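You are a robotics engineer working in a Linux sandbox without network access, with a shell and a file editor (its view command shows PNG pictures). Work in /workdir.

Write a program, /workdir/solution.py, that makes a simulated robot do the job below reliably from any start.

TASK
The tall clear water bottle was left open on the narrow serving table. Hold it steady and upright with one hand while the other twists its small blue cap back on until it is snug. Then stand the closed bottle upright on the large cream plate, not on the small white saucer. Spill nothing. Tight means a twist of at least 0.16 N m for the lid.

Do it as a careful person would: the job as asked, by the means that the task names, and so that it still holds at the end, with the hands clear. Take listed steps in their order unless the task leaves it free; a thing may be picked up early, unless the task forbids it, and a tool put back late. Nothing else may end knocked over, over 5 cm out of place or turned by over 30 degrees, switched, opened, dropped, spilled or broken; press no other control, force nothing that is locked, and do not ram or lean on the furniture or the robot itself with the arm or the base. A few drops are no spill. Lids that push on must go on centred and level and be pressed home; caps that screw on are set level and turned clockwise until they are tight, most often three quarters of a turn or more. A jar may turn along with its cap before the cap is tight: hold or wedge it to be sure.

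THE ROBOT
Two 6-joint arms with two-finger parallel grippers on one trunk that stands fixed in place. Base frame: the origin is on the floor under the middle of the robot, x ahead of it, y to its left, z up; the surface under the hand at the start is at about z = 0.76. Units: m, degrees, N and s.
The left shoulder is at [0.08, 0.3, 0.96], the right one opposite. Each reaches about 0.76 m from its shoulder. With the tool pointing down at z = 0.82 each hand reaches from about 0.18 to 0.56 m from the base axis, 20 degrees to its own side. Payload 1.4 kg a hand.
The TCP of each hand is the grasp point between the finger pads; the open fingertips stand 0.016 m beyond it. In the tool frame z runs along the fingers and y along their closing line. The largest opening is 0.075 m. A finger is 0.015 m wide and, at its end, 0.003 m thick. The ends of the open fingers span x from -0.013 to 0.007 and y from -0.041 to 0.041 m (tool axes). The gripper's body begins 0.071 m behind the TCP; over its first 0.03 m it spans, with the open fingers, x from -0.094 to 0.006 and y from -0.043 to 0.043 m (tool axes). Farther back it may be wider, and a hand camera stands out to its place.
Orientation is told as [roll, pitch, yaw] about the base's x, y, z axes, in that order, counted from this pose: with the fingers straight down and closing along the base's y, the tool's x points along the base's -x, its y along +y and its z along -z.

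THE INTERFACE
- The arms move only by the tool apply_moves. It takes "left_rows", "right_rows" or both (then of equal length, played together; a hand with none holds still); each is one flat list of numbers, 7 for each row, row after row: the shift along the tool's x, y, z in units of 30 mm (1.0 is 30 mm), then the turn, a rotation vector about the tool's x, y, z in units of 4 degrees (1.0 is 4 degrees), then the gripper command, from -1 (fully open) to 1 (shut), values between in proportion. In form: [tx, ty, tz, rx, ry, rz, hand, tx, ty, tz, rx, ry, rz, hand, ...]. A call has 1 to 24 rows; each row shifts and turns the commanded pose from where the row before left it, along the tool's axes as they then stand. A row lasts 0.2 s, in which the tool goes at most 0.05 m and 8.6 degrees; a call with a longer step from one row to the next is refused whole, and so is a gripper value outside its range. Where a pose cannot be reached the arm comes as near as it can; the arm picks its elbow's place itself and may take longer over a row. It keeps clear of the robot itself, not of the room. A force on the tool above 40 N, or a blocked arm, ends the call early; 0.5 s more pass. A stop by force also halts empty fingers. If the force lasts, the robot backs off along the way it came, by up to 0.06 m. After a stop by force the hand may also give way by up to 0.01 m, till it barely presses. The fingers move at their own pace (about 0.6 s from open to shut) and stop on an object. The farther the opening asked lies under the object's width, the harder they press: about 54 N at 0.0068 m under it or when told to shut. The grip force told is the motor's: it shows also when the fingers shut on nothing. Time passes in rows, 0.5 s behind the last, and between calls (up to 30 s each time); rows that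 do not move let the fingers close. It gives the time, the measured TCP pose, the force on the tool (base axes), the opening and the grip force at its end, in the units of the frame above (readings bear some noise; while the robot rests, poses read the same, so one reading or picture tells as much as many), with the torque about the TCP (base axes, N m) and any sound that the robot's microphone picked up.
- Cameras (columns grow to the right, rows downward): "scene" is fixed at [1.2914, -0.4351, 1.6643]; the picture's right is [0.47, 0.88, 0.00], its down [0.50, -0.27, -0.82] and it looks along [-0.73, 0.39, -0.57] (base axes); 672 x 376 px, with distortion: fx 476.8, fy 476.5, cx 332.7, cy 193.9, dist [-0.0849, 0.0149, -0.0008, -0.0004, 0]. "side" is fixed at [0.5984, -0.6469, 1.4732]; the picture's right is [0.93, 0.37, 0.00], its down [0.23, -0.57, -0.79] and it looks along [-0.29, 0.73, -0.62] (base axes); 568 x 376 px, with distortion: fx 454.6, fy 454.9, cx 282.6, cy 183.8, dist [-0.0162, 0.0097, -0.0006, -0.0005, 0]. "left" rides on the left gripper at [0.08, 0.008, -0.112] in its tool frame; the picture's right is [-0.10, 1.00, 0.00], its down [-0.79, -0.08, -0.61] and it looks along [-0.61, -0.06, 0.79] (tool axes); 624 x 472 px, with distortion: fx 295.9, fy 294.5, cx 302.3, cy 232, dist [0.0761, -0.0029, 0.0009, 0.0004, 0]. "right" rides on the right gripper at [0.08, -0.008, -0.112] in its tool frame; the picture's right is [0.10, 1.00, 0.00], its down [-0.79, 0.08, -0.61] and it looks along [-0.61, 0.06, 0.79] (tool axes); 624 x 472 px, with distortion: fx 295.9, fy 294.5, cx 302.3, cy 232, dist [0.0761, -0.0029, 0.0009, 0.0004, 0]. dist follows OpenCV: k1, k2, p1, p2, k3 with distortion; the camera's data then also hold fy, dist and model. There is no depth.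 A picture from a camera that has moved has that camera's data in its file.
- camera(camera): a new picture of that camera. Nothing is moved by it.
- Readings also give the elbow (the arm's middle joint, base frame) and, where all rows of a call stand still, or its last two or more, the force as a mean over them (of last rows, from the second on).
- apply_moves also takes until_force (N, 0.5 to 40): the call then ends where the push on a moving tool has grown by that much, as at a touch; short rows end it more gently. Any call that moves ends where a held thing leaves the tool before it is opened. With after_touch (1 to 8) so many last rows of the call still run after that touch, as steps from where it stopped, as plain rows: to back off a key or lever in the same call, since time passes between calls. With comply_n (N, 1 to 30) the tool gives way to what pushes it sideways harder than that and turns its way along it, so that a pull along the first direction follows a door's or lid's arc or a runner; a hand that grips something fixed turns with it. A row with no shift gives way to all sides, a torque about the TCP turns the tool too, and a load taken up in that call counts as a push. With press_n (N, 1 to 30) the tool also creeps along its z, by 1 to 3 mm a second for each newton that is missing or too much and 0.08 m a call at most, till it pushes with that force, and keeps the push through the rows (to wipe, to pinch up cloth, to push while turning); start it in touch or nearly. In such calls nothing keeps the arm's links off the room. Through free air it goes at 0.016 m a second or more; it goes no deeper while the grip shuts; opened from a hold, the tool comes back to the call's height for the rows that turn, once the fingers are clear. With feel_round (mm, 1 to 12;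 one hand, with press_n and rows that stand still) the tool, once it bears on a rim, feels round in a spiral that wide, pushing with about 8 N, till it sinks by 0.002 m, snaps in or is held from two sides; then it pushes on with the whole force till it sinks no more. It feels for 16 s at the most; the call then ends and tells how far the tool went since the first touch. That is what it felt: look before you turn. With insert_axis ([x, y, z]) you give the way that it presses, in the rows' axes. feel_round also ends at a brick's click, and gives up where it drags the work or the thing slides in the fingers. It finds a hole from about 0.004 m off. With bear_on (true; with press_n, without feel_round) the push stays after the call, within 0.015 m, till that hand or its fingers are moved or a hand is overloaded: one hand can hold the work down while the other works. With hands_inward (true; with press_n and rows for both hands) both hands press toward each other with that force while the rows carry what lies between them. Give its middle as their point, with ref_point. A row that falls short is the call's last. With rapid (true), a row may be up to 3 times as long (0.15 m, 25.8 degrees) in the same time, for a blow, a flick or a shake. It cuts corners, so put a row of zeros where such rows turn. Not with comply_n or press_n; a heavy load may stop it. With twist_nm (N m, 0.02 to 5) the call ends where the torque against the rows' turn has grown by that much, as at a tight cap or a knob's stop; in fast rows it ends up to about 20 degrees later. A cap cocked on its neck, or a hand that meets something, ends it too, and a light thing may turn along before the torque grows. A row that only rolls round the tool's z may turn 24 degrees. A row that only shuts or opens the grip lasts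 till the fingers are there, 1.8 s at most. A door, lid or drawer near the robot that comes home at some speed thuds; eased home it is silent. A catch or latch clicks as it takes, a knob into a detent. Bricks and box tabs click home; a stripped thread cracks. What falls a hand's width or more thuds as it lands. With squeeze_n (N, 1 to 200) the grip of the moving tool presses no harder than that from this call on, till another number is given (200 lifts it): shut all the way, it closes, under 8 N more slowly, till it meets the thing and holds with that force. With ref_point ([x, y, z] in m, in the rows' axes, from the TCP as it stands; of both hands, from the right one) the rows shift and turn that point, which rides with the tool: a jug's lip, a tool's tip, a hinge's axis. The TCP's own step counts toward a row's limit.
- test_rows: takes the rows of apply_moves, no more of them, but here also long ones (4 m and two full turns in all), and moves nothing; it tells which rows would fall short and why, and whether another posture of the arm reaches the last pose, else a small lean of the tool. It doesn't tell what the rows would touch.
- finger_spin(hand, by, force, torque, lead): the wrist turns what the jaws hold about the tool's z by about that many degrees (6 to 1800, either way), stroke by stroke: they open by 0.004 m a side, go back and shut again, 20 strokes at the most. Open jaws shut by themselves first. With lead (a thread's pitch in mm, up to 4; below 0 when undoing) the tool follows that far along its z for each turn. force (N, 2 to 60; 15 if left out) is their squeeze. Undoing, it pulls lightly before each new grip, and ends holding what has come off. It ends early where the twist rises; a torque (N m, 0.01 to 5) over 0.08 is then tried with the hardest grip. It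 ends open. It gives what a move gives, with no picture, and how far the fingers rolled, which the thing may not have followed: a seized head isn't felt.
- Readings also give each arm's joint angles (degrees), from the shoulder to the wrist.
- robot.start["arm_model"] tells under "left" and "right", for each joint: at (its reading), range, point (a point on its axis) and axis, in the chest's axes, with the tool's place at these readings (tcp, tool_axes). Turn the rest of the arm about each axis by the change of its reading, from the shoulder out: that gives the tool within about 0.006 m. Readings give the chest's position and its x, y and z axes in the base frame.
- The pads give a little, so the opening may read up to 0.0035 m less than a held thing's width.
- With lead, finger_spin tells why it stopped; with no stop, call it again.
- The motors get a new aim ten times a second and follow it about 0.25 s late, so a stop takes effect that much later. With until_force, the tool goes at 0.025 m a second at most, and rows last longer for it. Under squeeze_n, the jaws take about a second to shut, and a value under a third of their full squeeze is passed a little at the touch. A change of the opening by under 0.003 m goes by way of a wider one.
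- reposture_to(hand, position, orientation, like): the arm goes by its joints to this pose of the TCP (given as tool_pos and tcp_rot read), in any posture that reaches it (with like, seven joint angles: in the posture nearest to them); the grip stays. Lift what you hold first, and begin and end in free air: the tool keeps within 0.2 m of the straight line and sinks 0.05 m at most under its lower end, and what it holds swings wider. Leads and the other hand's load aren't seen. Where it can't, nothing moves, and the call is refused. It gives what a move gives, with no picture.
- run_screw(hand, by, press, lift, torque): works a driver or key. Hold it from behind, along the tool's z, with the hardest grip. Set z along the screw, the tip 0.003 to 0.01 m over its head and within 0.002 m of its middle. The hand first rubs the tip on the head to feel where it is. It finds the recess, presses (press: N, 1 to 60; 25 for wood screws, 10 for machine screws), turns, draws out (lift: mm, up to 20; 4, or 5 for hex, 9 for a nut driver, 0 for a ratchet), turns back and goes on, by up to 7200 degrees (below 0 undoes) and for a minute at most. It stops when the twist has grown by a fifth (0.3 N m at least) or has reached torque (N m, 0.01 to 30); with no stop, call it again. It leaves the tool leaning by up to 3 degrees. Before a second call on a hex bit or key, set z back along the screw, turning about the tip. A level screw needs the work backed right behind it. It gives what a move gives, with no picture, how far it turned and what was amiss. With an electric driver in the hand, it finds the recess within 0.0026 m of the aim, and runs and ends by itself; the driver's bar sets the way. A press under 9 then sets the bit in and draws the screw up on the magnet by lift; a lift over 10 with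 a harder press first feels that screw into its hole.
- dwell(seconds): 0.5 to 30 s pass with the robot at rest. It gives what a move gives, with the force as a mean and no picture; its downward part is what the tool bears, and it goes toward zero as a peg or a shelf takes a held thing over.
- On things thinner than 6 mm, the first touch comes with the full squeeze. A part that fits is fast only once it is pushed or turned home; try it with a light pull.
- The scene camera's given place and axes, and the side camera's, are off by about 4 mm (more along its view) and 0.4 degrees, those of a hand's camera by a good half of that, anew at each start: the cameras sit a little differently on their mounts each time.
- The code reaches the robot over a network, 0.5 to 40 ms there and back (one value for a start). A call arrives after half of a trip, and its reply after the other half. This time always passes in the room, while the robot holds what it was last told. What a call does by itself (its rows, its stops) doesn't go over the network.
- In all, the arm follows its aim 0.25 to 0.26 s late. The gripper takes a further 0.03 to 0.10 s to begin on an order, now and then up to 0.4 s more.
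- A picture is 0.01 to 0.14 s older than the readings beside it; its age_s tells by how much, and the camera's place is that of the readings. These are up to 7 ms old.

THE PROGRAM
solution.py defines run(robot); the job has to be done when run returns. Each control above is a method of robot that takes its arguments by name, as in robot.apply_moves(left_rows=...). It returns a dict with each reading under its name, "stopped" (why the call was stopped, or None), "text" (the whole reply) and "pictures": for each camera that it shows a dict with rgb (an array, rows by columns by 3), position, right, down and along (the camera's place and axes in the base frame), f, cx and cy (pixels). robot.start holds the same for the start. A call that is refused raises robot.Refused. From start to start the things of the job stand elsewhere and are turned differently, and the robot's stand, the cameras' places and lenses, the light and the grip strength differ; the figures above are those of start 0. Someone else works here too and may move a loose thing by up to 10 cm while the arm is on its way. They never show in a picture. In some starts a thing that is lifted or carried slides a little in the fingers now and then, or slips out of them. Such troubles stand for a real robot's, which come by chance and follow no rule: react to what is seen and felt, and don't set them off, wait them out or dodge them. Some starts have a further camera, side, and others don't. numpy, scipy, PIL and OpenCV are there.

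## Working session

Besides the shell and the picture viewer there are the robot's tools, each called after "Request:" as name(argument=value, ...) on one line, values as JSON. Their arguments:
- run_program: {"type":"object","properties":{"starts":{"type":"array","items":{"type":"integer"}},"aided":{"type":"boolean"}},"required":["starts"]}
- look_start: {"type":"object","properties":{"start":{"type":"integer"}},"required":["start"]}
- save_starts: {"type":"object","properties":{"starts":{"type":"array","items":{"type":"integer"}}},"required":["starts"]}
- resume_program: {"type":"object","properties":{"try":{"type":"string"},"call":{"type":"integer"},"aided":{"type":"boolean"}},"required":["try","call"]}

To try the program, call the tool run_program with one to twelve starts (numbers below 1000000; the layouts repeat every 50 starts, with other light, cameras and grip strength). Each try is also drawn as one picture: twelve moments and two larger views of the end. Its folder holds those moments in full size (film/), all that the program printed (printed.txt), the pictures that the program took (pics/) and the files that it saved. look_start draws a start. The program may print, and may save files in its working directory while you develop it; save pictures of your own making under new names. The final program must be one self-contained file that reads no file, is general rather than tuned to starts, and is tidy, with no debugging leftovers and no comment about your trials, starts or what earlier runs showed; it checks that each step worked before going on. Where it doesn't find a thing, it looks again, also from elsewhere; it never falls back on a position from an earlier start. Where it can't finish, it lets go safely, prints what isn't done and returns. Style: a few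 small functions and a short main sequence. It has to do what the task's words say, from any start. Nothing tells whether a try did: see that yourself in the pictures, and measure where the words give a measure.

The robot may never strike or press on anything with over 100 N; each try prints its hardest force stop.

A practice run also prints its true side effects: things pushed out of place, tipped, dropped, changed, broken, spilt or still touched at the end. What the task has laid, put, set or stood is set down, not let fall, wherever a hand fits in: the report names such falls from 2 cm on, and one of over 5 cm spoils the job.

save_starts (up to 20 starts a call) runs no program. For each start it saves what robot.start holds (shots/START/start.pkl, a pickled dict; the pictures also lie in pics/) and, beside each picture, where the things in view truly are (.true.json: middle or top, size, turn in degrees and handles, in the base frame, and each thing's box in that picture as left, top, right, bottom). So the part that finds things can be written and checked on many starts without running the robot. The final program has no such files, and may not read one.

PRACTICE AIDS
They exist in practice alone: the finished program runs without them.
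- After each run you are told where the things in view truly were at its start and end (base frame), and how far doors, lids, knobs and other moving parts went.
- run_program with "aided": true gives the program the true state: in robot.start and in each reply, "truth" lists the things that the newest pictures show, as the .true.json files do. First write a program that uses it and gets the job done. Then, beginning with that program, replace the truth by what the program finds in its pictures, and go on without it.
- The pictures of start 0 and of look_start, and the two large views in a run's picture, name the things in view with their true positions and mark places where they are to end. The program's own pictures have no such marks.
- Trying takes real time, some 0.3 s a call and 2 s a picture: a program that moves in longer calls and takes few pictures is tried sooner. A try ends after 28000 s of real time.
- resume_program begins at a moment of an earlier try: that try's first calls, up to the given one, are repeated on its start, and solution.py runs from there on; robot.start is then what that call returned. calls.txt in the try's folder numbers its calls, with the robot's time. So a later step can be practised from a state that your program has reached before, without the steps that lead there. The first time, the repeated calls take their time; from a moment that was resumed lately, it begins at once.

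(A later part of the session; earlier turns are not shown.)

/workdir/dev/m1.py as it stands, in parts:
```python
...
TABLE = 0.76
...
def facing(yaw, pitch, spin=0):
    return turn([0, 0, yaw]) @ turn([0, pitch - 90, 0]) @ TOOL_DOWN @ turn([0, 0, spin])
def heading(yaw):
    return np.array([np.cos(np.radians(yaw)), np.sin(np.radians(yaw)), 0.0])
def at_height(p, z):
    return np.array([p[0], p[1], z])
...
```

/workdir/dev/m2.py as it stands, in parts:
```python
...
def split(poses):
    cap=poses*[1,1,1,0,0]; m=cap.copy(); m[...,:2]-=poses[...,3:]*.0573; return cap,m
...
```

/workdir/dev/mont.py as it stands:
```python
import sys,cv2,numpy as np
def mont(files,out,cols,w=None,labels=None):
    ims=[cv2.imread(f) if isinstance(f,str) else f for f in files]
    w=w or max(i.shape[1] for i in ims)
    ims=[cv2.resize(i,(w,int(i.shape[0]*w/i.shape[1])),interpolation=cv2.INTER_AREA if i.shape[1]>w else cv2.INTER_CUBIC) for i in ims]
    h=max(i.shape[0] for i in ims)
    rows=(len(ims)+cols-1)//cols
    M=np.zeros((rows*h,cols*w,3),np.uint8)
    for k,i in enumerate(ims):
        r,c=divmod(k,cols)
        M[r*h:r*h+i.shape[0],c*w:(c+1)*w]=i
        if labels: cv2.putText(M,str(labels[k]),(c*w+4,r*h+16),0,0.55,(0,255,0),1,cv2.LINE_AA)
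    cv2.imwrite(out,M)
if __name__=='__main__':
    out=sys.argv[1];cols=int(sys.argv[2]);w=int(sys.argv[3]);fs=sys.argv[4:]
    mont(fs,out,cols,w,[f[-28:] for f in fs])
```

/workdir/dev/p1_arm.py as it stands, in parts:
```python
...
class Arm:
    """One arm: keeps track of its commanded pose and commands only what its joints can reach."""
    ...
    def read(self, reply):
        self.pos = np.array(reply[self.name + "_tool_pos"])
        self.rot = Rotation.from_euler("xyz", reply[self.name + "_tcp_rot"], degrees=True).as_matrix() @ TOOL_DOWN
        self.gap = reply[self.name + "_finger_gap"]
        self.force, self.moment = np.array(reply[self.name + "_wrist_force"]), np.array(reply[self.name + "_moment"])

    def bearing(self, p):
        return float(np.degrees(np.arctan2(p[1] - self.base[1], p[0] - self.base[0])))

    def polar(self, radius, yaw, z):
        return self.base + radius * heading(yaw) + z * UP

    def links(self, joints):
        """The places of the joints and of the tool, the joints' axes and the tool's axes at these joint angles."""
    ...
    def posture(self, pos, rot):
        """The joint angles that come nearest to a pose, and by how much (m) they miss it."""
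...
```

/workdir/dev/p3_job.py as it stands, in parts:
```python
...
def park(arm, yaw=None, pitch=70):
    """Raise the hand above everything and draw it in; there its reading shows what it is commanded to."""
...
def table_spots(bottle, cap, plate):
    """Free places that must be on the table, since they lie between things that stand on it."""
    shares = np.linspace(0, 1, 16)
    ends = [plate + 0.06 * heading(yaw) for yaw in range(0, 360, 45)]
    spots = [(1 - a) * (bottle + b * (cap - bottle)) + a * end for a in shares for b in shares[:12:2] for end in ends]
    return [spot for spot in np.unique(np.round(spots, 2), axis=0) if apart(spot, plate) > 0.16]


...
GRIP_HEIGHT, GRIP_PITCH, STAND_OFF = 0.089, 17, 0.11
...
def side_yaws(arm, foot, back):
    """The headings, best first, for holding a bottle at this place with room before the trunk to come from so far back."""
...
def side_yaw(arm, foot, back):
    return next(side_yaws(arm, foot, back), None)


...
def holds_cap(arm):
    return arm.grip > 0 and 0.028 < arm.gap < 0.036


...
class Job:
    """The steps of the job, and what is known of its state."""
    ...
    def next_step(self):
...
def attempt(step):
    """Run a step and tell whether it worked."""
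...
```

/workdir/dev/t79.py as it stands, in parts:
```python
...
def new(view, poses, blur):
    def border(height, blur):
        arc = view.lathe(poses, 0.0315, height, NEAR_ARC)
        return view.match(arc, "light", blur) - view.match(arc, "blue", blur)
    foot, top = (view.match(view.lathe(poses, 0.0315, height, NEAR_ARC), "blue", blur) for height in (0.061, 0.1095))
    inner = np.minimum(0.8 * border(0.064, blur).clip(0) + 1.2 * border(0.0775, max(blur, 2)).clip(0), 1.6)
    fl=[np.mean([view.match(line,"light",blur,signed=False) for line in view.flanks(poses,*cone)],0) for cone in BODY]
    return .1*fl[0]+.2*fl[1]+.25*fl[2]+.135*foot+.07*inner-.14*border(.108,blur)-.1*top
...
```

```bash
cd /workdir; ls runs/097_start9041/film; cat runs/097_start9041/printed.txt; python3 - <<'E'
import json,glob
for f in sorted(glob.glob('runs/097_start9041/pics/*.json')):
    n=f.split('/')[-1]
    if int(n[:3])<135 and ('left' in n or 'right' in n):
        d=json.load(open(f)); print(n,[round(v,3) for v in d['position']],[round(v,2) for v in d['along']])
E
cat dev/build.sh dev/final.sh; ls dev; cat dev/dbg.py | head -120
```

```text
00_0s.png
01_23s.png
02_42s.png
03_58s.png
04_78s.png
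05_102s.png
06_128s.png
07_151s.png
08_190s.png
09_227s.png
10_273s.png
11_308s.png
Trouble: the bottle slipped in the hand
Trouble: stopped in row 14 (right hand): the force on the tool passed its limit at 40 N (the readings are from after the stop) (hand on the other arm); the commanded pose is now the measured one
The cap is tight after 265 degrees, with 0.42 N m at the wrist.
Done: the closed bottle stands on the plate.
000_left.json [0.319, 0.31, 0.998] [0.61, -0.07, -0.79]
000_right.json [0.108, -0.631, 0.999] [0.61, 0.05, -0.79]
011_right.json [0.156, -0.215, 1.142] [0.6, 0.68, -0.42]
014_right.json [0.195, -0.285, 1.156] [0.82, 0.22, -0.53]
016_right.json [0.183, -0.365, 1.16] [0.77, -0.29, -0.57]
018_left.json [0.155, 0.217, 1.139] [0.61, -0.69, -0.39]
021_left.json [0.2, 0.308, 1.161] [0.83, -0.06, -0.56]
029_left.json [0.284, -0.063, 1.055] [0.44, -0.86, -0.25]
033_left.json [0.299, -0.094, 0.864] [0.44, -0.86, 0.28]
037_left.json [0.325, -0.135, 0.832] [0.4, -0.86, 0.33]
041_left.json [0.339, -0.166, 0.818] [0.39, -0.83, 0.4]
062_right.json [0.18, -0.456, 1.068] [0.85, 0.44, -0.31]
066_right.json [0.191, -0.453, 0.86] [0.86, 0.45, 0.26]
072_right.json [0.216, -0.429, 0.814] [0.82, 0.45, 0.35]
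075_right.json [0.243, -0.411, 0.816] [0.82, 0.45, 0.36]
085_right.json [0.289, -0.386, 0.836] [0.82, 0.44, 0.36]
087_right.json [0.301, -0.361, 0.838] [0.77, 0.53, 0.36]
090_right.json [0.307, -0.333, 0.837] [0.7, 0.61, 0.36]
092_right.json [0.315, -0.31, 0.84] [0.62, 0.69, 0.38]
110_right.json [0.157, -0.215, 1.142] [0.62, 0.68, -0.4]
112_right.json [0.197, -0.284, 1.157] [0.83, 0.21, -0.51]
115_right.json [0.184, -0.368, 1.161] [0.79, -0.29, -0.54]
117_left.json [0.152, 0.217, 1.139] [0.61, -0.69, -0.39]
119_left.json [0.199, 0.308, 1.162] [0.82, -0.07, -0.57]
127_left.json [0.266, 0.02, 1.07] [0.5, -0.82, -0.29]
131_left.json [0.272, 0.006, 0.864] [0.5, -0.82, 0.28]
#!/bin/sh
cd /workdir/dev; cat p0_head.py p1_arm.py p2_see.py p3_job.py $1 dbg.py > ../solution.py; python -c "import ast;ast.parse(open('/workdir/solution.py').read())"
#!/bin/sh
cd /workdir/dev; cat p0_head.py p1_arm.py p2_see.py p3_job.py | grep -v '#D$' > ../solution.py
python - <<'P'
import ast,builtins,re
src=open('/workdir/solution.py').read(); t=ast.parse(src)
names=[n for n in ast.walk(t) if isinstance(n,ast.Name)]
stored={n.id for n in names if isinstance(n.ctx,ast.Store)}|{n.name for n in ast.walk(t) if isinstance(n,(ast.FunctionDef,ast.ClassDef,ast.ExceptHandler))}|{a.arg for a in ast.walk(t) if isinstance(a,ast.arg)}|{(a.asname or a.name) for a in ast.walk(t) if isinstance(a,ast.alias)}
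print('undefined',{n.id for n in names if isinstance(n.ctx,ast.Load)}-stored-set(dir(builtins)))
print('used once',[s for s in stored if s and len(re.findall(r'\b'+s+r'\b',src))==1])
for f in ast.walk(t):
    if isinstance(f,ast.FunctionDef):
        N=[n for n in ast.walk(f) if isinstance(n,ast.Name)]
        u=({n.id for n in N if isinstance(n.ctx,ast.Store)}|{a.arg for a in f.args.args})-{n.id for n in N if isinstance(n.ctx,ast.Load)}-{'_','self'}
        if u: print('unused in',f.name,u)
print(len(src.splitlines()),'lines; longest',max(map(len,src.splitlines())))
P
a.txt
b.png
b.txt
bak1
bak10
bak11
bak12
bak2
bak3
bak4
bak5
bak6
bak7
bak8
bak9
base0.py
build.sh
crop.py
dbg.py
e1.py
e10.py
e11.py
e2.py
e3.py
e4.py
e5.py
e6.py
e7.py
e8.py
e9.py
f1.py
final.sh
final_v1.py
final_v2.py
final_v3.py
final_v4.py
final_v5.py
geo.py
grid.py
hover.pkl
kin.py
lib.py
m1.py
m2.py
mont.py
neck2_A100.pkl
neck2_S3.pkl
neck_A100.pkl
neck_A25.pkl
neck_A50.pkl
neck_L1.pkl
neck_N0.5.pkl
neck_N1.pkl
neck_S3.pkl
neck_S6.pkl
o.png
o2.png
p0_head.py
p1_arm.py
p2_see.py
p3_job.py
p3_old.py
pm.py
rect.py
sc0.png
sc1.png
sc2.png
sd0.png
show.py
sight.pkl
sv0.pkl
sv1.pkl
t1.py
t10.py
t100.py
t101.py
t102.py
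t103.py
t104.py
t105.py
t106.py
t11.py
t12.py
t13.py
t14.py
t15.py
t16.py
t2.py
t20.py
t21.py
t22.py
t23.py
t24.py
t25.py
t26.py
t27.py
t28.py
t29.py
t3.py
t30.py
t31.py
t32.py
t33.py
t34.py
t35.py
t36.py
t37.py
t38.py
t39.py
t4.py
t40.py
t41.py
t42.py
t43.py
t44.py
t45.py
t46.py
t47.py
t48.py
t49.py
t5.py
t50.py
t51.py
t52.py
t53.py
t54.py
t55.py
t56.py
t57.py
t58.py
t59.py
t6.py
t60.py
t61.py
t62.py
t63.py
t64.py
t65.py
t66.py
t67.py
t68.py
t69.py
t7.py
t70.py
t70_0.pkl
t70_1.pkl
t71.py
t72.py
t73.py
t74.py
t75.py
t76.py
t76_0.pkl
t76_1.pkl
t77.py
t78.py
t79.py
t79_0.pkl
t79_1.pkl
t8.py
t80.py
t81.py
t81_0.pkl
t81_1.pkl
t82.py
t83.py
t84.py
t85.py
t86.py
t87.py
t88.py
t89.py
t9.py
t90.py
t91.py
t92.py
t92_0.pkl
t92_1.pkl
t93.py
t94.pkl
t94.py
t95.py
t96.py
t97.py
t98.py
t99.py
t99_0.pkl
t99_1.pkl
v1.py
x_back.py
x_centre.py
x_confirm.py
x_deep.py
x_depth.py
x_force.py
x_hop.py
x_look.py
x_moved.py
x_off.py
x_pinch.py
x_rel.py
x_side.py
x_test.py
x_tight.py


# ======== development wrapper (not part of the final program)
import pickle, sys, traceback
def fmt(v,n=3): return np.array2string(np.asarray(v,float),precision=n,suppress_small=True,floatmode='fixed',separator=',',max_line_width=200).replace(' ','')
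SPY=None
class Spy:
    def __init__(s,robot):
        s.robot=robot; s.start=robot.start; s.Refused=robot.Refused; s.log=[]; s.T={}; s.last=robot.start; s.n=0; s.calls=[]
        s.take(robot.start)
    def take(s,r):
        for t in r.get('truth') or []: s.T[t['name']]=t
    def who(s):
        f=sys._getframe(2);n=[]
        while f and len(n)<8:
            n.append(f.f_code.co_name);f=f.f_back
        return [x for x in n if x not in('look','play','glide','move','reach','fingers','call','<listcomp>','<genexpr>','<lambda>','fixed_views')][0]
    def __getattr__(s,name):
        def call(*a,**k):
            r=getattr(s.robot,name)(*a,**k); s.take(r); s.n+=1; who=s.who()
            if name=='camera':
                r2=dict(r);r2['reply']={x:y for x,y in s.last.items() if x not in('pictures','arm_model')};r2['T']=dict(s.T);r2['n']=s.n
                s.log.append((who,k['camera'],r2))
            else:
                s.last=r; s.calls.append((s.n,who,name,k,{x:y for x,y in r.items() if x not in('pictures','text')}))
                t=[l for l in r['text'].split('\n') if not l.startswith(('left','right','chest','time','head','stops so','stopped in'))]
                t+=[l[:40] for l in r['text'].split('\n') if 'out of reach' in l]
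                if r['stopped'] and 'torque grew' not in r['stopped']: t.append(r['stopped'][:70])
                if t: note('TEXT',who,[x[:60] for x in t],show=True)
            return r
        return call
    def tr(s):
        return ' '.join(f"{k}{mm(s.T[n]['centre'])}t{s.T[n].get('tilt')}"+(f"y{s.T[n].get('yaw'):.0f}" if k=='C' else '') for k,n in(('B','water bottle'),('C','lid')) if n in s.T)
LOGF=open('notes.txt','w',buffering=1)
def note(*a,show=False):
  for f in [LOGF]+[sys.stdout]*show:
    print(f"[{SPY.n} p{len(SPY.log)-1}]",*[fmt(x) if isinstance(x,np.ndarray) else (round(float(x),2) if isinstance(x,(float,np.floating)) else x) for x in a],file=f)
def truth(name): return np.array(SPY.T.get({'b':'water bottle','c':'lid','p':'side plate'}[name],{'centre':[0,0,0]})['centre'])
def mm(v): return fmt(np.asarray(v)*1e3,0).replace('.','')
def m1(v): return fmt(np.asarray(v)*1e3,1)
real_run=run
def run(robot):
    global SPY
    SPY=Spy(robot)
    try: real_run(SPY)
    except Exception: traceback.print_exc(file=sys.stdout)
    finally:
        pickle.dump(SPY.log,open('log.pkl','wb')); pickle.dump((SPY.calls,{k:v for k,v in robot.start.items() if k!='pictures'}),open('calls.pkl','wb'))
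```

```bash
cd /workdir; python3 - <<'E'
from PIL import Image
import glob
fs=sorted(glob.glob('runs/097_start9041/film/*'))
print(fs)
ims=[Image.open(f) for f in fs[2:8]]
w,h=ims[0].size
o=Image.new('RGB',(2*w,3*h))
for i,m in enumerate(ims): o.paste(m,((i%2)*w,(i//2)*h))
o.save('dev/o.png')
E
```

```text
['runs/097_start9041/film/00_0s.png', 'runs/097_start9041/film/01_23s.png', 'runs/097_start9041/film/02_42s.png', 'runs/097_start9041/film/03_58s.png', 'runs/097_start9041/film/04_78s.png', 'runs/097_start9041/film/05_102s.png', 'runs/097_start9041/film/06_128s.png', 'runs/097_start9041/film/07_151s.png', 'runs/097_start9041/film/08_190s.png', 'runs/097_start9041/film/09_227s.png', 'runs/097_start9041/film/10_273s.png', 'runs/097_start9041/film/11_308s.png']
```

View /workdir/dev/o.png

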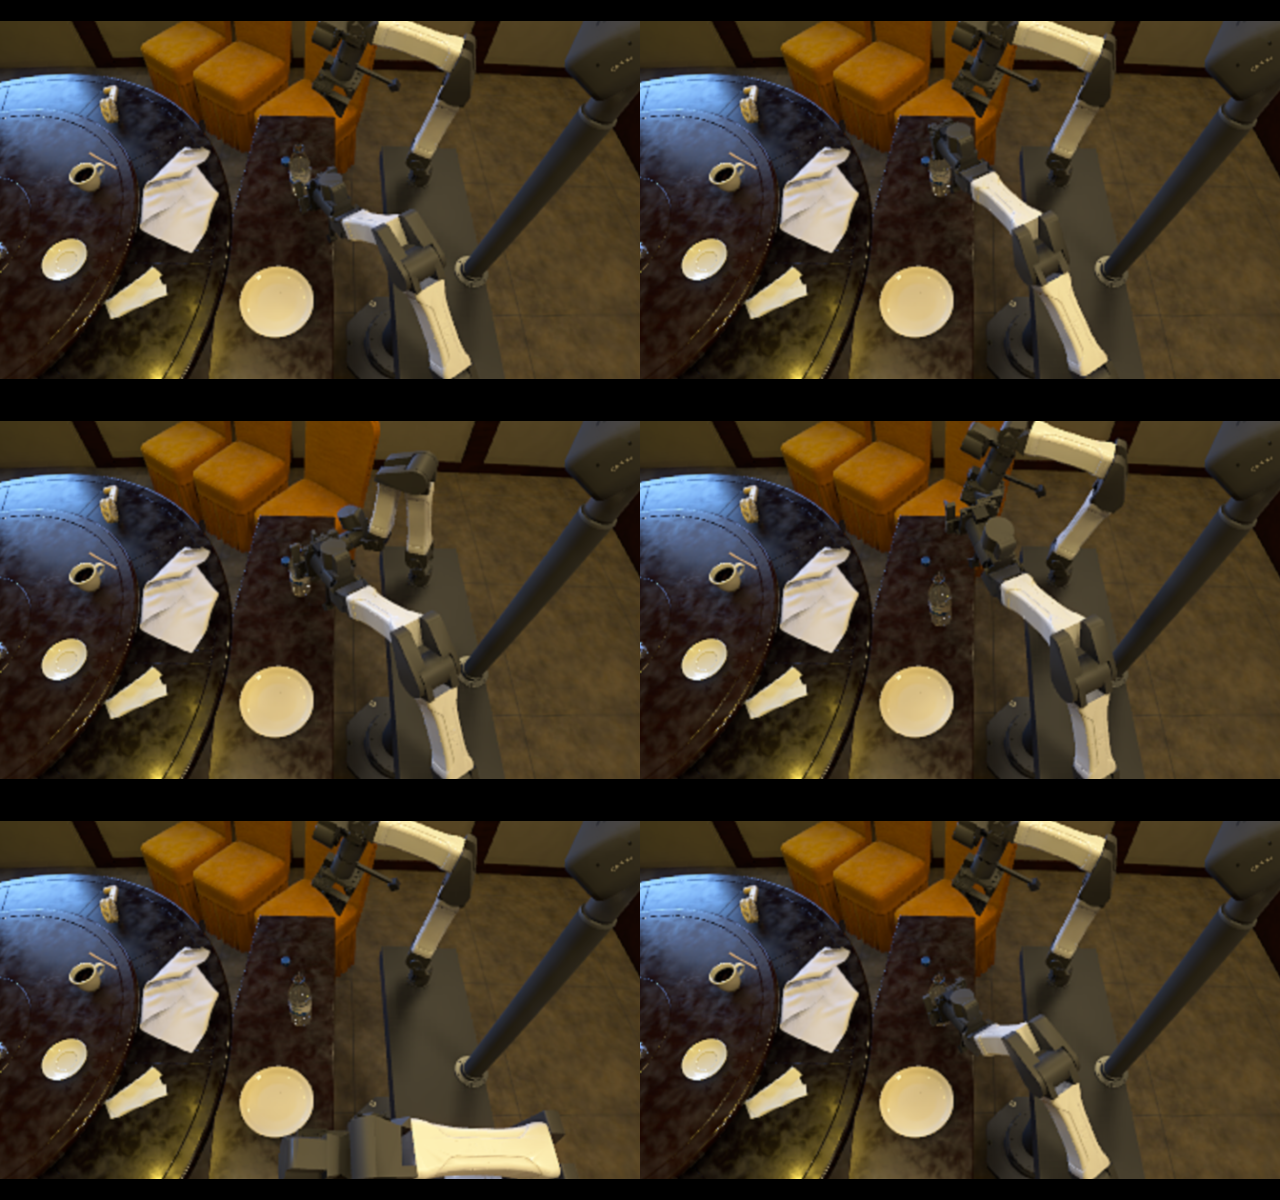

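```bash
cd /workdir/dev; mkdir -p bak13; cp p0_head.py p1_arm.py p2_see.py p3_job.py bak13/; grep -n '"right": -20' p3_job.py; grep -n -A24 'def hold_bottle' p3_job.py; grep -n -A22 'def release' p3_job.py; cat ../runs/094_start9046/printed.txt; python3 - <<'E'
import json,glob
for f in sorted(glob.glob('/workdir/runs/094_start9046/pics/*.json'))[-14:]:
    n=f.split('/')[-1]
    if 'left' in n:
        d=json.load(open(f)); print(n,[round(v,3) for v in d['position']],[round(v,2) for v in d['along']])
E
tail -32 ../runs/094_start9046/calls.txt
```

```text
14:    yaw = {"left": 0, "right": -20}[arm.name] if yaw is None else yaw
512:    def hold_bottle(self):
513-        """Get the bottle into the left hand; the right hand first passes it along if it stands out of reach."""
514-        left, right = self.left, self.right
515-        if left.grip > 0:
516-            bottle = at_height(left.goal, TABLE)
517-            if self.tight and apart(bottle, self.plate) < 0.04:
518-                return self.release()
519-            let_go(left)
520-        else:
521-            bottle = self.look_round()
522-        if side_yaw(left, bottle, STAND_OFF) is None and not holds_cap(right):
523-            spot = self.work_spot(bottle, lambda spot: spot is not bottle and side_yaw(right, spot, 0.075) is not None)
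524-            bottle = take_bottle(right, bottle)
525-            try:
526-                carry(right, spot + at_height(right.goal - bottle, 0))
527-            finally:
528-                let_go(right)
529-            park(right)
530-            bottle = spot
531-        take_bottle(left, bottle)
532-
533-    def fetch_cap(self):
534-        """Bring the bottle to where it is out of the right hand's way and pick up the cap."""
535-        left, right, bottle = self.left, self.right, at_height(self.left.goal, TABLE)
536-        if self.cap_tried:
605:    def release(self):
606-        """Let go of the bottle on the plate and see that it stays standing; take it again if it is far from the middle."""
607-        left = self.left
608-        height = PLATE_FLOOR + left.first_height
609-        foot = at_height(left.pos, height - GRIP_HEIGHT)
610-        let_go(left)
611-        left.move(at_height(left.goal, height + 0.01))
612-        pose, score = fit(left.look(), bottle_close, np.r_[foot, 0, 0], 0.025, 0.025, 0.025, 7, count=4000)
613-        note('end',score,np.degrees(pose[3:]).round(1),mm((truth('b')-truth('p'))[:2]),SPY.tr()) #D
614-        if score < 0.5:
615-            raise Trouble("the bottle is not seen standing on the plate")
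616-        self.stood, self.placings = at_height(pose, TABLE), self.placings + 1
617-        if self.placings < 3 and apart(pose, spot_on_plate(left, self.plate)) > 0.025:
618-            note('RECENTRE',mm((pose[:3]-self.plate)[:2]),SPY.tr(),show=True) #D
619-            close_in(left, pose, score, yaw_of(left.goal_rot))
620-            self.stood = None
621-
622-    def check_plate(self):
623-        """With the hands clear, look from one place after another to see that the plate is still under the bottle."""
624-        left, views = self.left, []
625-        for aside, pitch in ((0, 78), (0, 88), (-20, 84), (20, 66)):
626-            park(left, left.bearing(self.stood) + aside, pitch)
627-            views.append(left.look())
Trouble: the bottle slipped in the hand
Trouble: the bottle slipped in the hand
Trouble: the bottle slipped in the hand
The cap is tight after 267 degrees, with 0.56 N m at the wrist.
Trouble: the left hand did not get to its place
Done: the closed bottle stands on the plate.
360_left.json [0.235, 0.39, 0.863] [0.59, 0.74, 0.33]
362_left.json [0.228, 0.401, 0.864] [0.44, 0.83, 0.33]
364_left.json [0.221, 0.411, 0.863] [0.27, 0.9, 0.33]
366_left.json [0.216, 0.423, 0.864] [0.09, 0.94, 0.34]
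368_left.json [0.208, 0.436, 0.865] [-0.09, 0.94, 0.34]
370_left.json [0.208, 0.436, 0.874] [-0.1, 0.94, 0.33]
373_left.json [0.201, 0.45, 0.876] [-0.28, 0.9, 0.34]
375_left.json [0.191, 0.465, 0.875] [-0.45, 0.82, 0.34]
383_left.json [0.23, 0.4, 0.837] [-0.45, 0.83, 0.33]
393_left.json [0.1, 0.444, 1.162] [0.3, 0.7, -0.64]
328 331.9 s camera
329 333.9 s apply_moves
330 333.9 s camera
331 335.9 s apply_moves
332 335.9 s camera
333 337.6 s apply_moves
334 337.6 s camera
335 339.6 s apply_moves
336 339.6 s camera
337 341.5 s apply_moves
338 341.6 s camera
339 341.8 s camera
340 341.8 s camera
341 343.7 s apply_moves
342 345.3 s apply_moves
343 347.5 s apply_moves
344 350.0 s apply_moves
345 350.8 s apply_moves
346 350.8 s camera
347 352.8 s apply_moves
348 353.5 s apply_moves
349 354.4 s apply_moves
350 355.1 s apply_moves
351 355.8 s apply_moves
352 357.0 s apply_moves
353 359.1 s apply_moves
354 362.3 s apply_moves
355 362.3 s camera
356 362.3 s camera
357 362.4 s camera
358 366.3 s apply_moves
359 367.1 s apply_moves
```

```bash
cd /workdir/dev; python3 - <<'E'
s=open('p3_job.py').read()
s=s.replace('''{"left": 0, "right": -20}''','''{"left": 0, "right": -45}''')
s=s.replace('''        if side_yaw(left, bottle, STAND_OFF) is None and not holds_cap(right):
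            spot =''','''        if side_yaw(left, bottle, STAND_OFF) is None and not holds_cap(right):
            park(left)
            spot =''')
open('p3_job.py','w').write(s)
E
diff bak13/p3_job.py p3_job.py; ./build.sh; cat t58.py | head -40; cat x_force.py
```

```text
14c14
<     yaw = {"left": 0, "right": -20}[arm.name] if yaw is None else yaw
---
>     yaw = {"left": 0, "right": -45}[arm.name] if yaw is None else yaw
522a523
>             park(left)
from lib import *
import sys
run=sys.argv[1]; a,b=int(sys.argv[2]),int(sys.argv[3])
C,S=pickle.load(open(f'/workdir/runs/{run}/calls.pkl','rb'))
aim=np.array(S['right_tool_pos']); R=Rotation.from_euler('xyz',S['right_tcp_rot'],degrees=True).as_matrix()@TOOL_DOWN
prev=np.array(S["right_tool_pos"])
for n,who,name,k,r in C:
    rows=np.array(k.get('right_rows',[])).reshape(-1,7)
    d=np.zeros(3)
    for row in rows:
        d=d+R@row[:3]*.03; R=R@turn(row[3:6]*4)
    if a<=n<=b:
        T={t['name']:t for t in r.get('truth') or []}
        print(n,who,len(rows),'cmd',fmt(d*1e3,1),'went',fmt((np.array(r['right_tool_pos'])-prev)*1e3,1),'pos',r['right_tool_pos'],'F',r['right_wrist_force'],'J',r['right_joint angles'],r['stopped'])
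    prev=np.array(r['right_tool_pos'])

def run(robot):
    robot.start.update(robot.dwell(seconds=.5))
    arm=Arm(robot,'right')
    p0,r0=arm.pos.copy(),arm.rot.copy(); way=heading(arm.bearing(p0))
    def show(tag,stop):
        print(tag,'STOP' if stop else 'ok',mm(arm.pos),round(pitch_of(arm.rot)),fmt(np.delete(SPY.last['right_joint angles'],2)[1:4],1),'F',fmt(arm.force,0))
    def home():
        s=arm.glide(p0-0.05*way+0.02*UP,r0,speed=0.05); show('  in',s)
        s=arm.glide(p0,r0,speed=0.05); show('  home',s)
    show('start',None)
    for tag,d,v in (('up slow',0.03*UP,0.02),('up+in',0.03*UP-0.03*way,0.08),('up .05',0.03*UP,0.05),('up+in fast',0.1*UP-0.1*way,0.15),('up',0.03*UP,0.08)):
        show(tag,arm.glide(arm.aim+d,r0,speed=v)); home()
```

Request:
run_program(starts=[9041,9046,9018], aided=true)

```text
start 9041: the program ran to its end; ended at 229 s after 208 calls; force stops 0; side effects: none; picture: runs/098_start9041/film.png
truly, at the start (base frame, m): water bottle middle [0.421, -0.32, 0.866], turned 132.0 degrees; side plate middle [0.465, 0.063, 0.77], turned -4.0 degrees; lid middle [0.48, -0.435, 0.766], turned -90.0 degrees
truly, at the end (base frame, m): water bottle middle [0.467, 0.06, 0.873], turned 162.0 degrees; side plate middle [0.465, 0.063, 0.77], turned -4.0 degrees; lid middle [0.467, 0.06, 0.976], turned 50.0 degrees
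[43 p13] TEXT bear ['stopped in row 6 (left hand): the arm was blocked; the comma']
[98 p25] SEATED after 2 want [-0.5,0.0] B[420,-214,867]t1 C[419,-213,973]t1y-66
The cap is tight after 268 degrees, with 0.52 N m at the wrist.
Done: the closed bottle stands on the plate.

start 9046: the program ran to its end; ended at 285 s after 277 calls; force stops 0; side effects: none; picture: runs/098_start9046/film.png
truly, at the start (base frame, m): water bottle middle [0.467, 0.014, 0.866], turned -110.0 degrees; side plate middle [0.124, 0.58, 0.77], turned -2.0 degrees; lid middle [0.617, 0.062, 0.766], turned -45.0 degrees; cloth napkin middle [0.759, 0.405, 0.768]; paper tissue middle [0.533, 0.69, 0.763]
truly, at the end (base frame, m): water bottle middle [0.135, 0.573, 0.873], turned 45.0 degrees; side plate middle [0.124, 0.58, 0.77], turned -2.0 degrees; lid middle [0.135, 0.573, 0.976], turned -116.0 degrees
[48 p15] watch 0.62 8.1 0.0 true 0.6
[102 p27] SEATED after 1 want [0.8,0.0] B[387,127,867]t1 C[387,128,973]t1y-27
The cap is tight after 267 degrees, with 0.48 N m at the wrist.
[225 p47] watch 0.67 6.4 -1.8 true -0.6
Done: the closed bottle stands on the plate.

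start 9018: the program ran to its end; ended at 368 s after 336 calls; force stops 0; side effects: none; picture: runs/098_start9018/film.png
truly, at the start (base frame, m): water bottle middle [0.532, -0.336, 0.866], turned 174.0 degrees; side plate middle [0.576, 0.184, 0.77], turned 154.0 degrees; lid middle [0.48, -0.483, 0.766], turned -90.0 degrees
truly, at the end (base frame, m): water bottle middle [0.581, 0.175, 0.873], turned -139.0 degrees; side plate middle [0.576, 0.184, 0.77], turned 154.0 degrees; lid middle [0.581, 0.175, 0.976], turned 77.0 degrees
[147 p38] SEATED after 6 want [-1.2,0.0] B[514,-147,867]t0 C[514,-147,973]t0y-40
The cap is tight after 280 degrees, with 0.53 N m at the wrist.
[247 p57] watch 0.88 43.5 0.0 true 46.2
Trouble: the bottle has slid down in the hand
[316 p82] watch 0.71 8.3 0.0 true 5.2
Done: the closed bottle stands on the plate.
```

```bash
cd /workdir/dev; cat > x_relay.py <<'E'

def run(robot):
    job = Job(robot)
    job.left.grip = 1
    job.left.first_height, job.left.grip_height, job.left.slips = 0.089, 0.2, 1
    job.cap, job.plate = np.array([0.48, -0.435, TABLE]), np.array([0.465, 0.063, TABLE])
    job.spots = table_spots(at_height(job.left.pos, TABLE), job.cap, job.plate)
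    print('left', job.left.pos, job.left.gap, side_yaw(job.left, job.left.pos, STAND_OFF))
    real, once = side_yaw, [1]
    def patched(arm, foot, back):
        if once and arm.name == 'left':
            once.pop(); return None
        return real(arm, foot, back)
    globals()['side_yaw'] = patched
    attempt(job.back_off)
    for _ in range(30):
        if not attempt(job.next_step()):
            attempt(job.back_off)
        if job.done:
            break
    attempt(job.leave)
    print('done', job.done)
E
./build.sh x_relay.py; cat lib.py | head -30
cat > t107.py <<'E'
from lib import *
from scipy.spatial.distance import cdist
C,S=pickle.load(open('/workdir/runs/098_start9041/calls.pkl','rb'))
class Rb: start=S
L,R=Arm(Rb,'left'),Arm(Rb,'right')
def cloud(arm,pos,rot):
    pts=arm.links(arm.posture(pos,rot)[0])[0]
    sk=np.linspace(pts[:-2],pts[1:-1],10).reshape(-1,3)
    wr=np.linspace(pts[-2],pos-0.1*rot[:,2],5)
    g=np.array([[x,y,z] for x in(-.094,-.045,.006) for y in(-.05,0,.05) for z in(-.071,-.1,-.13)]+[[0,y,z] for y in(-.041,.041) for z in(.016,-.03)]+[[.04,0,-.112],[.1,0,-.112]])
    P=np.r_[sk,wr,pos+g@rot.T]; r=np.r_[[.04]*(len(sk)+5),[.005]*len(g)]
    return P,r
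def gap(l,r):
    (P,a),(Q,b)=cloud(L,*l),cloud(R,*r)
    return (cdist(P,Q)-a[:,None]-b).min()
def parked(yaw,p=70): return R.polar(.25,yaw,1.08),facing(yaw,p)
print('bottle | holding vs right stations 45,25,10 | face, sprung, rising vs park -20 | same vs park -45')
for x in(.33,.38,.43,.48,.53):
  for y in(-.37,-.32,-.27,-.2,-.12,-.05):
    f=np.array([x,y,TABLE]); 
    for yaw in list(side_yaws(L,f,STAND_OFF))[:3]:
        hold=(at_height(f,.849),facing(yaw,17))
        poses=[(at_height(f-.143*heading(yaw),1.02),facing(yaw,55)),(at_height(f,.99),facing(yaw,5)),(at_height(f-.075*heading(yaw),1.05),facing(yaw,35))]
        print(x,y,round(yaw-L.bearing(f)),'|',[int(1e3*gap(hold,parked(*s))) for s in((45,62),(25,84),(10,70))],'|',[int(1e3*gap(p,parked(-20))) for p in poses],'|',[int(1e3*gap(p,parked(-45))) for p in poses])
E
python t107.py
```

```text
import os
os.environ['OMP_NUM_THREADS']=os.environ['OPENBLAS_NUM_THREADS']='1'
import sys,pickle,glob,time; sys.path.insert(0,'/workdir/dev')
for f in ('p0_head','p1_arm','p2_see'): exec(compile(open(f'/workdir/dev/{f}.py').read(),f,'exec'))
from mont import mont
import geo
def fmt(v,n=3): return np.array2string(np.asarray(v,float),precision=n,suppress_small=True,floatmode='fixed',separator=',',max_line_width=200).replace(' ','')
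class Rec(View):
    def match(s,c,*a,**k):
        s.curves.append(c); return View.match(s,c,*a,**k)
def curves(view,thing,pose):
    r=Rec(view.lens); r.curves=[]; thing(r,pose[None],1); return r.curves
def draw(view,items,box=None,S=2,gamma=.65,rad=1.5):
    im=cv2.resize(view.lens['rgb'][:,:,::-1].copy(),None,fx=S,fy=S,interpolation=cv2.INTER_CUBIC)
    im=(255*(im/255)**gamma).astype(np.uint8)
    for cs,col in items:
      for c in cs:
        for z in c.ravel():
            if abs(z)<5000: cv2.circle(im,(int(((z.real+.5)*S-.5)*16),int(((z.imag+.5)*S-.5)*16)),int(rad*16),col,-1,cv2.LINE_AA,4)
    if box is not None:
        P=300*S;im=cv2.copyMakeBorder(im,P,P,P,P,0);b=[int(np.clip(x,-290,900))*S+P for x in box];im=im[b[1]:b[3],b[0]:b[2]]
    return im
def around(view,p,w,h=None):
    z=view.lathe(np.r_[p[:3],0,0][None],0,0,[0])[0,0];h=h or w;return (z.real-w,z.imag-h,z.real+w,z.imag+h)
def log(run): return pickle.load(open(glob.glob(f'/workdir/runs/{run}')[0]+'/log.pkl','rb'))
def runs(pat): return sorted((r.split('/')[-1] for r in glob.glob(f'/workdir/runs/{pat}')),key=lambda r:(r[:3],int(r.split('start')[1])))
NAME={'b':'water bottle','c':'lid','p':'side plate'}
bottle | holding vs right stations 45,25,10 | face, sprung, rising vs park -20 | same vs park -45Traceback (most recent call last):
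  File "/workdir/dev/t107.py", line 21, in <module>
    for yaw in list(side_yaws(L,f,STAND_OFF))[:3]:
                    ^^^^^^^^^
NameError: name 'side_yaws' is not defined
```

Request:
resume_program(try="097_start9041", call=46, aided=true)

```text
start 9041: the program ran to its end; ended at 266 s after 172 calls; force stops 0; side effects: none; picture: runs/099_start9041/film.png
truly, at the start (base frame, m): water bottle middle [0.421, -0.32, 0.866], turned 132.0 degrees; side plate middle [0.465, 0.063, 0.77], turned -4.0 degrees; lid middle [0.48, -0.435, 0.766], turned -90.0 degrees
truly, at the end (base frame, m): water bottle middle [0.464, 0.065, 0.873], turned 177.0 degrees; side plate middle [0.465, 0.063, 0.77], turned -4.0 degrees; lid middle [0.464, 0.065, 0.976], turned 56.0 degrees
left [ 0.4291 -0.339   1.0168] 0.0 None
[108 p22] SEATED after 1 want [0.8,0.0] B[416,-184,867]t1 C[416,-183,973]t1y-60
The cap is tight after 267 degrees, with 0.45 N m at the wrist.
[143 p28] plate None [-50,-248] B[415,-185,868]t4 C[415,-179,971]t4y31
[159 p36] plate None [3,4] B[468,67,902]t3 C[467,73,1006]t3y56
[168 p37] RESYNC left [-2,-1,3]
done True
```

```bash
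cd /workdir/dev; sed -i '1a exec(compile("".join(l for l in open("/workdir/dev/p3_job.py") if not l.rstrip().endswith("#D")),"p3","exec"))' t107.py; python t107.py; grep -n -i "plate" ../runs/099_start9041/notes.txt
```

```text
bottle | holding vs right stations 45,25,10 | face, sprung, rising vs park -20 | same vs park -45
0.33 -0.32 0 | [23, 48, 48] | [86, 65, 51] | [146, 119, 133]
0.33 -0.32 -15 | [33, 51, 47] | [98, 69, 66] | [177, 125, 153]
0.33 -0.32 -30 | [46, 64, 60] | [110, 72, 80] | [204, 133, 171]
0.33 -0.27 0 | [41, 42, 69] | [130, 80, 97] | [164, 156, 164]
0.33 -0.27 -15 | [51, 52, 72] | [146, 86, 114] | [194, 167, 185]
0.33 -0.27 -30 | [62, 73, 81] | [159, 94, 128] | [225, 172, 204]
0.33 -0.2 0 | [58, 69, 105] | [192, 128, 161] | [199, 190, 195]
0.33 -0.2 -15 | [77, 83, 108] | [211, 136, 179] | [230, 193, 217]
0.33 -0.2 -30 | [89, 90, 111] | [226, 146, 195] | [260, 192, 236]
0.33 -0.12 -15 | [97, 110, 152] | [284, 205, 253] | [280, 232, 265]
0.33 -0.12 -30 | [111, 118, 161] | [301, 215, 270] | [310, 233, 284]
0.33 -0.12 -45 | [122, 126, 164] | [310, 214, 279] | [336, 238, 303]
0.33 -0.05 -15 | [122, 152, 204] | [332, 269, 311] | [329, 278, 312]
0.33 -0.05 -30 | [132, 164, 216] | [361, 273, 330] | [358, 280, 333]
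0.33 -0.05 -45 | [144, 175, 222] | [378, 278, 348] | [384, 285, 351]
0.38 -0.32 0 | [31, 47, 44] | [71, 49, 47] | [165, 138, 140]
0.38 -0.32 15 | [20, 44, 44] | [46, 30, 23] | [129, 124, 116]
0.38 -0.32 -15 | [48, 64, 60] | [95, 68, 71] | [191, 140, 164]
0.38 -0.27 0 | [45, 51, 63] | [117, 86, 92] | [199, 175, 183]
0.38 -0.27 15 | [28, 44, 53] | [91, 75, 68] | [155, 162, 156]
0.38 -0.27 -15 | [63, 73, 80] | [141, 87, 115] | [230, 179, 206]
0.38 -0.2 0 | [68, 72, 97] | [181, 132, 155] | [230, 225, 230]
0.38 -0.2 -15 | [87, 88, 103] | [205, 136, 178] | [260, 238, 253]
0.38 -0.2 -30 | [102, 103, 110] | [226, 143, 198] | [290, 238, 272]
0.38 -0.12 0 | [99, 106, 133] | [252, 200, 227] | [273, 268, 270]
0.38 -0.12 -15 | [114, 117, 145] | [277, 205, 250] | [303, 275, 293]
0.38 -0.12 -30 | [123, 127, 157] | [299, 212, 270] | [334, 274, 314]
0.38 -0.05 0 | [124, 143, 182] | [312, 264, 288] | [316, 311, 312]
0.38 -0.05 -15 | [143, 155, 197] | [338, 268, 312] | [346, 315, 335]
0.38 -0.05 -30 | [156, 168, 211] | [361, 276, 333] | [377, 315, 357]
0.43 -0.27 0 | [59, 73, 72] | [119, 104, 105] | [216, 200, 198]
0.43 -0.27 15 | [38, 56, 51] | [89, 84, 81] | [178, 181, 174]
0.43 -0.27 -15 | [80, 95, 92] | [148, 112, 127] | [245, 203, 222]
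0.43 -0.2 0 | [85, 89, 101] | [179, 153, 162] | [262, 255, 254]
0.43 -0.2 15 | [60, 62, 86] | [149, 142, 138] | [213, 227, 217]
0.43 -0.2 -15 | [109, 109, 116] | [208, 154, 187] | [293, 257, 278]
0.43 -0.12 0 | [114, 119, 142] | [248, 215, 230] | [302, 300, 302]
0.43 -0.12 15 | [94, 100, 129] | [217, 208, 206] | [258, 269, 260]
0.43 -0.12 -15 | [134, 138, 154] | [276, 217, 254] | [331, 320, 326]
0.43 -0.05 0 | [148, 158, 188] | [307, 276, 289] | [340, 340, 340]
0.43 -0.05 15 | [119, 137, 176] | [276, 267, 265] | [298, 310, 300]
0.43 -0.05 -15 | [167, 172, 202] | [336, 278, 314] | [370, 356, 363]
0.48 -0.27 0 | [77, 93, 95] | [132, 125, 116] | [231, 224, 221]
0.48 -0.27 15 | [56, 71, 68] | [102, 108, 92] | [201, 206, 198]
0.48 -0.27 -15 | [100, 115, 119] | [161, 145, 139] | [262, 236, 245]
0.48 -0.2 0 | [100, 115, 119] | [189, 177, 173] | [285, 275, 272]
0.48 -0.2 15 | [75, 87, 94] | [159, 159, 149] | [235, 257, 247]
0.48 -0.2 -15 | [124, 142, 139] | [219, 184, 198] | [315, 284, 296]
0.48 -0.12 0 | [138, 143, 161] | [252, 241, 242] | [329, 330, 329]
0.48 -0.12 15 | [110, 115, 139] | [222, 224, 218] | [274, 299, 283]
0.48 -0.12 -15 | [160, 164, 176] | [283, 240, 266] | [363, 347, 357]
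0.48 -0.05 0 | [171, 177, 206] | [309, 297, 298] | [364, 367, 365]
0.48 -0.05 15 | [145, 155, 184] | [278, 280, 275] | [310, 336, 319]
0.48 -0.05 -15 | [192, 198, 218] | [339, 297, 322] | [397, 392, 395]
0.53 -0.2 0 | [117, 139, 149] | [201, 198, 186] | [303, 300, 296]
0.53 -0.2 15 | [93, 112, 117] | [171, 181, 162] | [264, 278, 269]
0.53 -0.2 -15 | [141, 164, 169] | [231, 217, 210] | [334, 317, 320]
0.53 -0.12 0 | [150, 173, 182] | [264, 258, 253] | [352, 357, 353]
0.53 -0.12 15 | [123, 142, 158] | [234, 241, 230] | [298, 330, 312]
0.53 -0.12 -15 | [171, 196, 205] | [295, 271, 277] | [392, 375, 377]
0.53 -0.05 0 | [179, 200, 224] | [319, 314, 310] | [385, 396, 388]
0.53 -0.05 15 | [156, 174, 202] | [289, 293, 288] | [330, 364, 345]
0.53 -0.05 -15 | [195, 219, 244] | [349, 323, 334] | [429, 426, 429]
57:[143 p28] plate None [-50,-248] B[415,-185,868]t4 C[415,-179,971]t4y31
74:[159 p36] plate None [3,4] B[468,67,902]t3 C[467,73,1006]t3y56
78:[170 p38] plate [12,-3] [-1,2] B[464,65,873]t0 C[464,65,976]t0y56
```

View /workdir/runs/099_start9041/film.png

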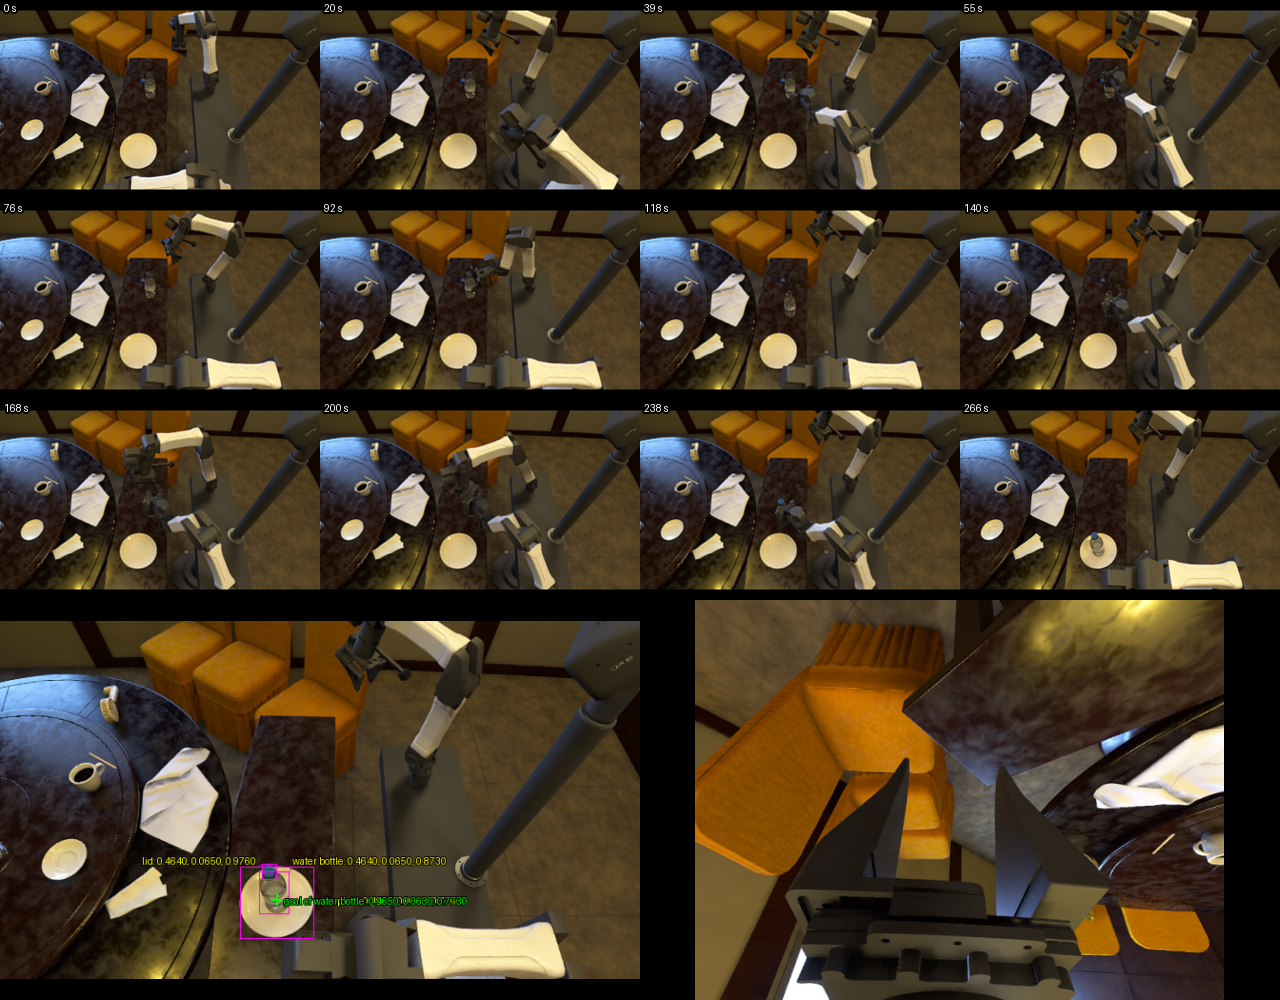

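```bash
cd /workdir; ls runs/096_start9022/pics | head -20; python3 - <<'E'
from PIL import Image
import json
fs=['runs/096_start9022/pics/008_scene','runs/096_start9022/pics/009_side','runs/096_start9022/pics/016_right','runs/095_start9008/pics/008_scene','runs/095_start9008/pics/009_side','runs/095_start9008/pics/016_right']
o=Image.new('RGB',(3*680,2*480))
for i,f in enumerate(fs):
    try:
        o.paste(Image.open(f+'.png'),((i%3)*680,(i//3)*480)); print(f,json.load(open(f+'.json'))['position'])
    except Exception as e: print(e)
o.save('dev/o.png')
E
```

```text
000_left.json
000_left.png
000_right.json
000_right.png
000_scene.json
000_scene.png
000_side.json
000_side.png
008_scene.json
008_scene.png
009_side.json
009_side.png
011_right.json
011_right.png
014_right.json
014_right.png
016_right.json
016_right.png
018_left.json
018_left.png
runs/096_start9022/pics/008_scene [-0.2091, 1.0811, 1.606]
runs/096_start9022/pics/009_side [1.112, 0.5994, 1.4439]
runs/096_start9022/pics/016_right [0.184, -0.3652, 1.1614]
runs/095_start9008/pics/008_scene [-0.2054, 0.4606, 1.6457]
runs/095_start9008/pics/009_side [0.9383, 0.538, 1.5668]
runs/095_start9008/pics/016_right [0.1841, -0.3661, 1.1604]
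```

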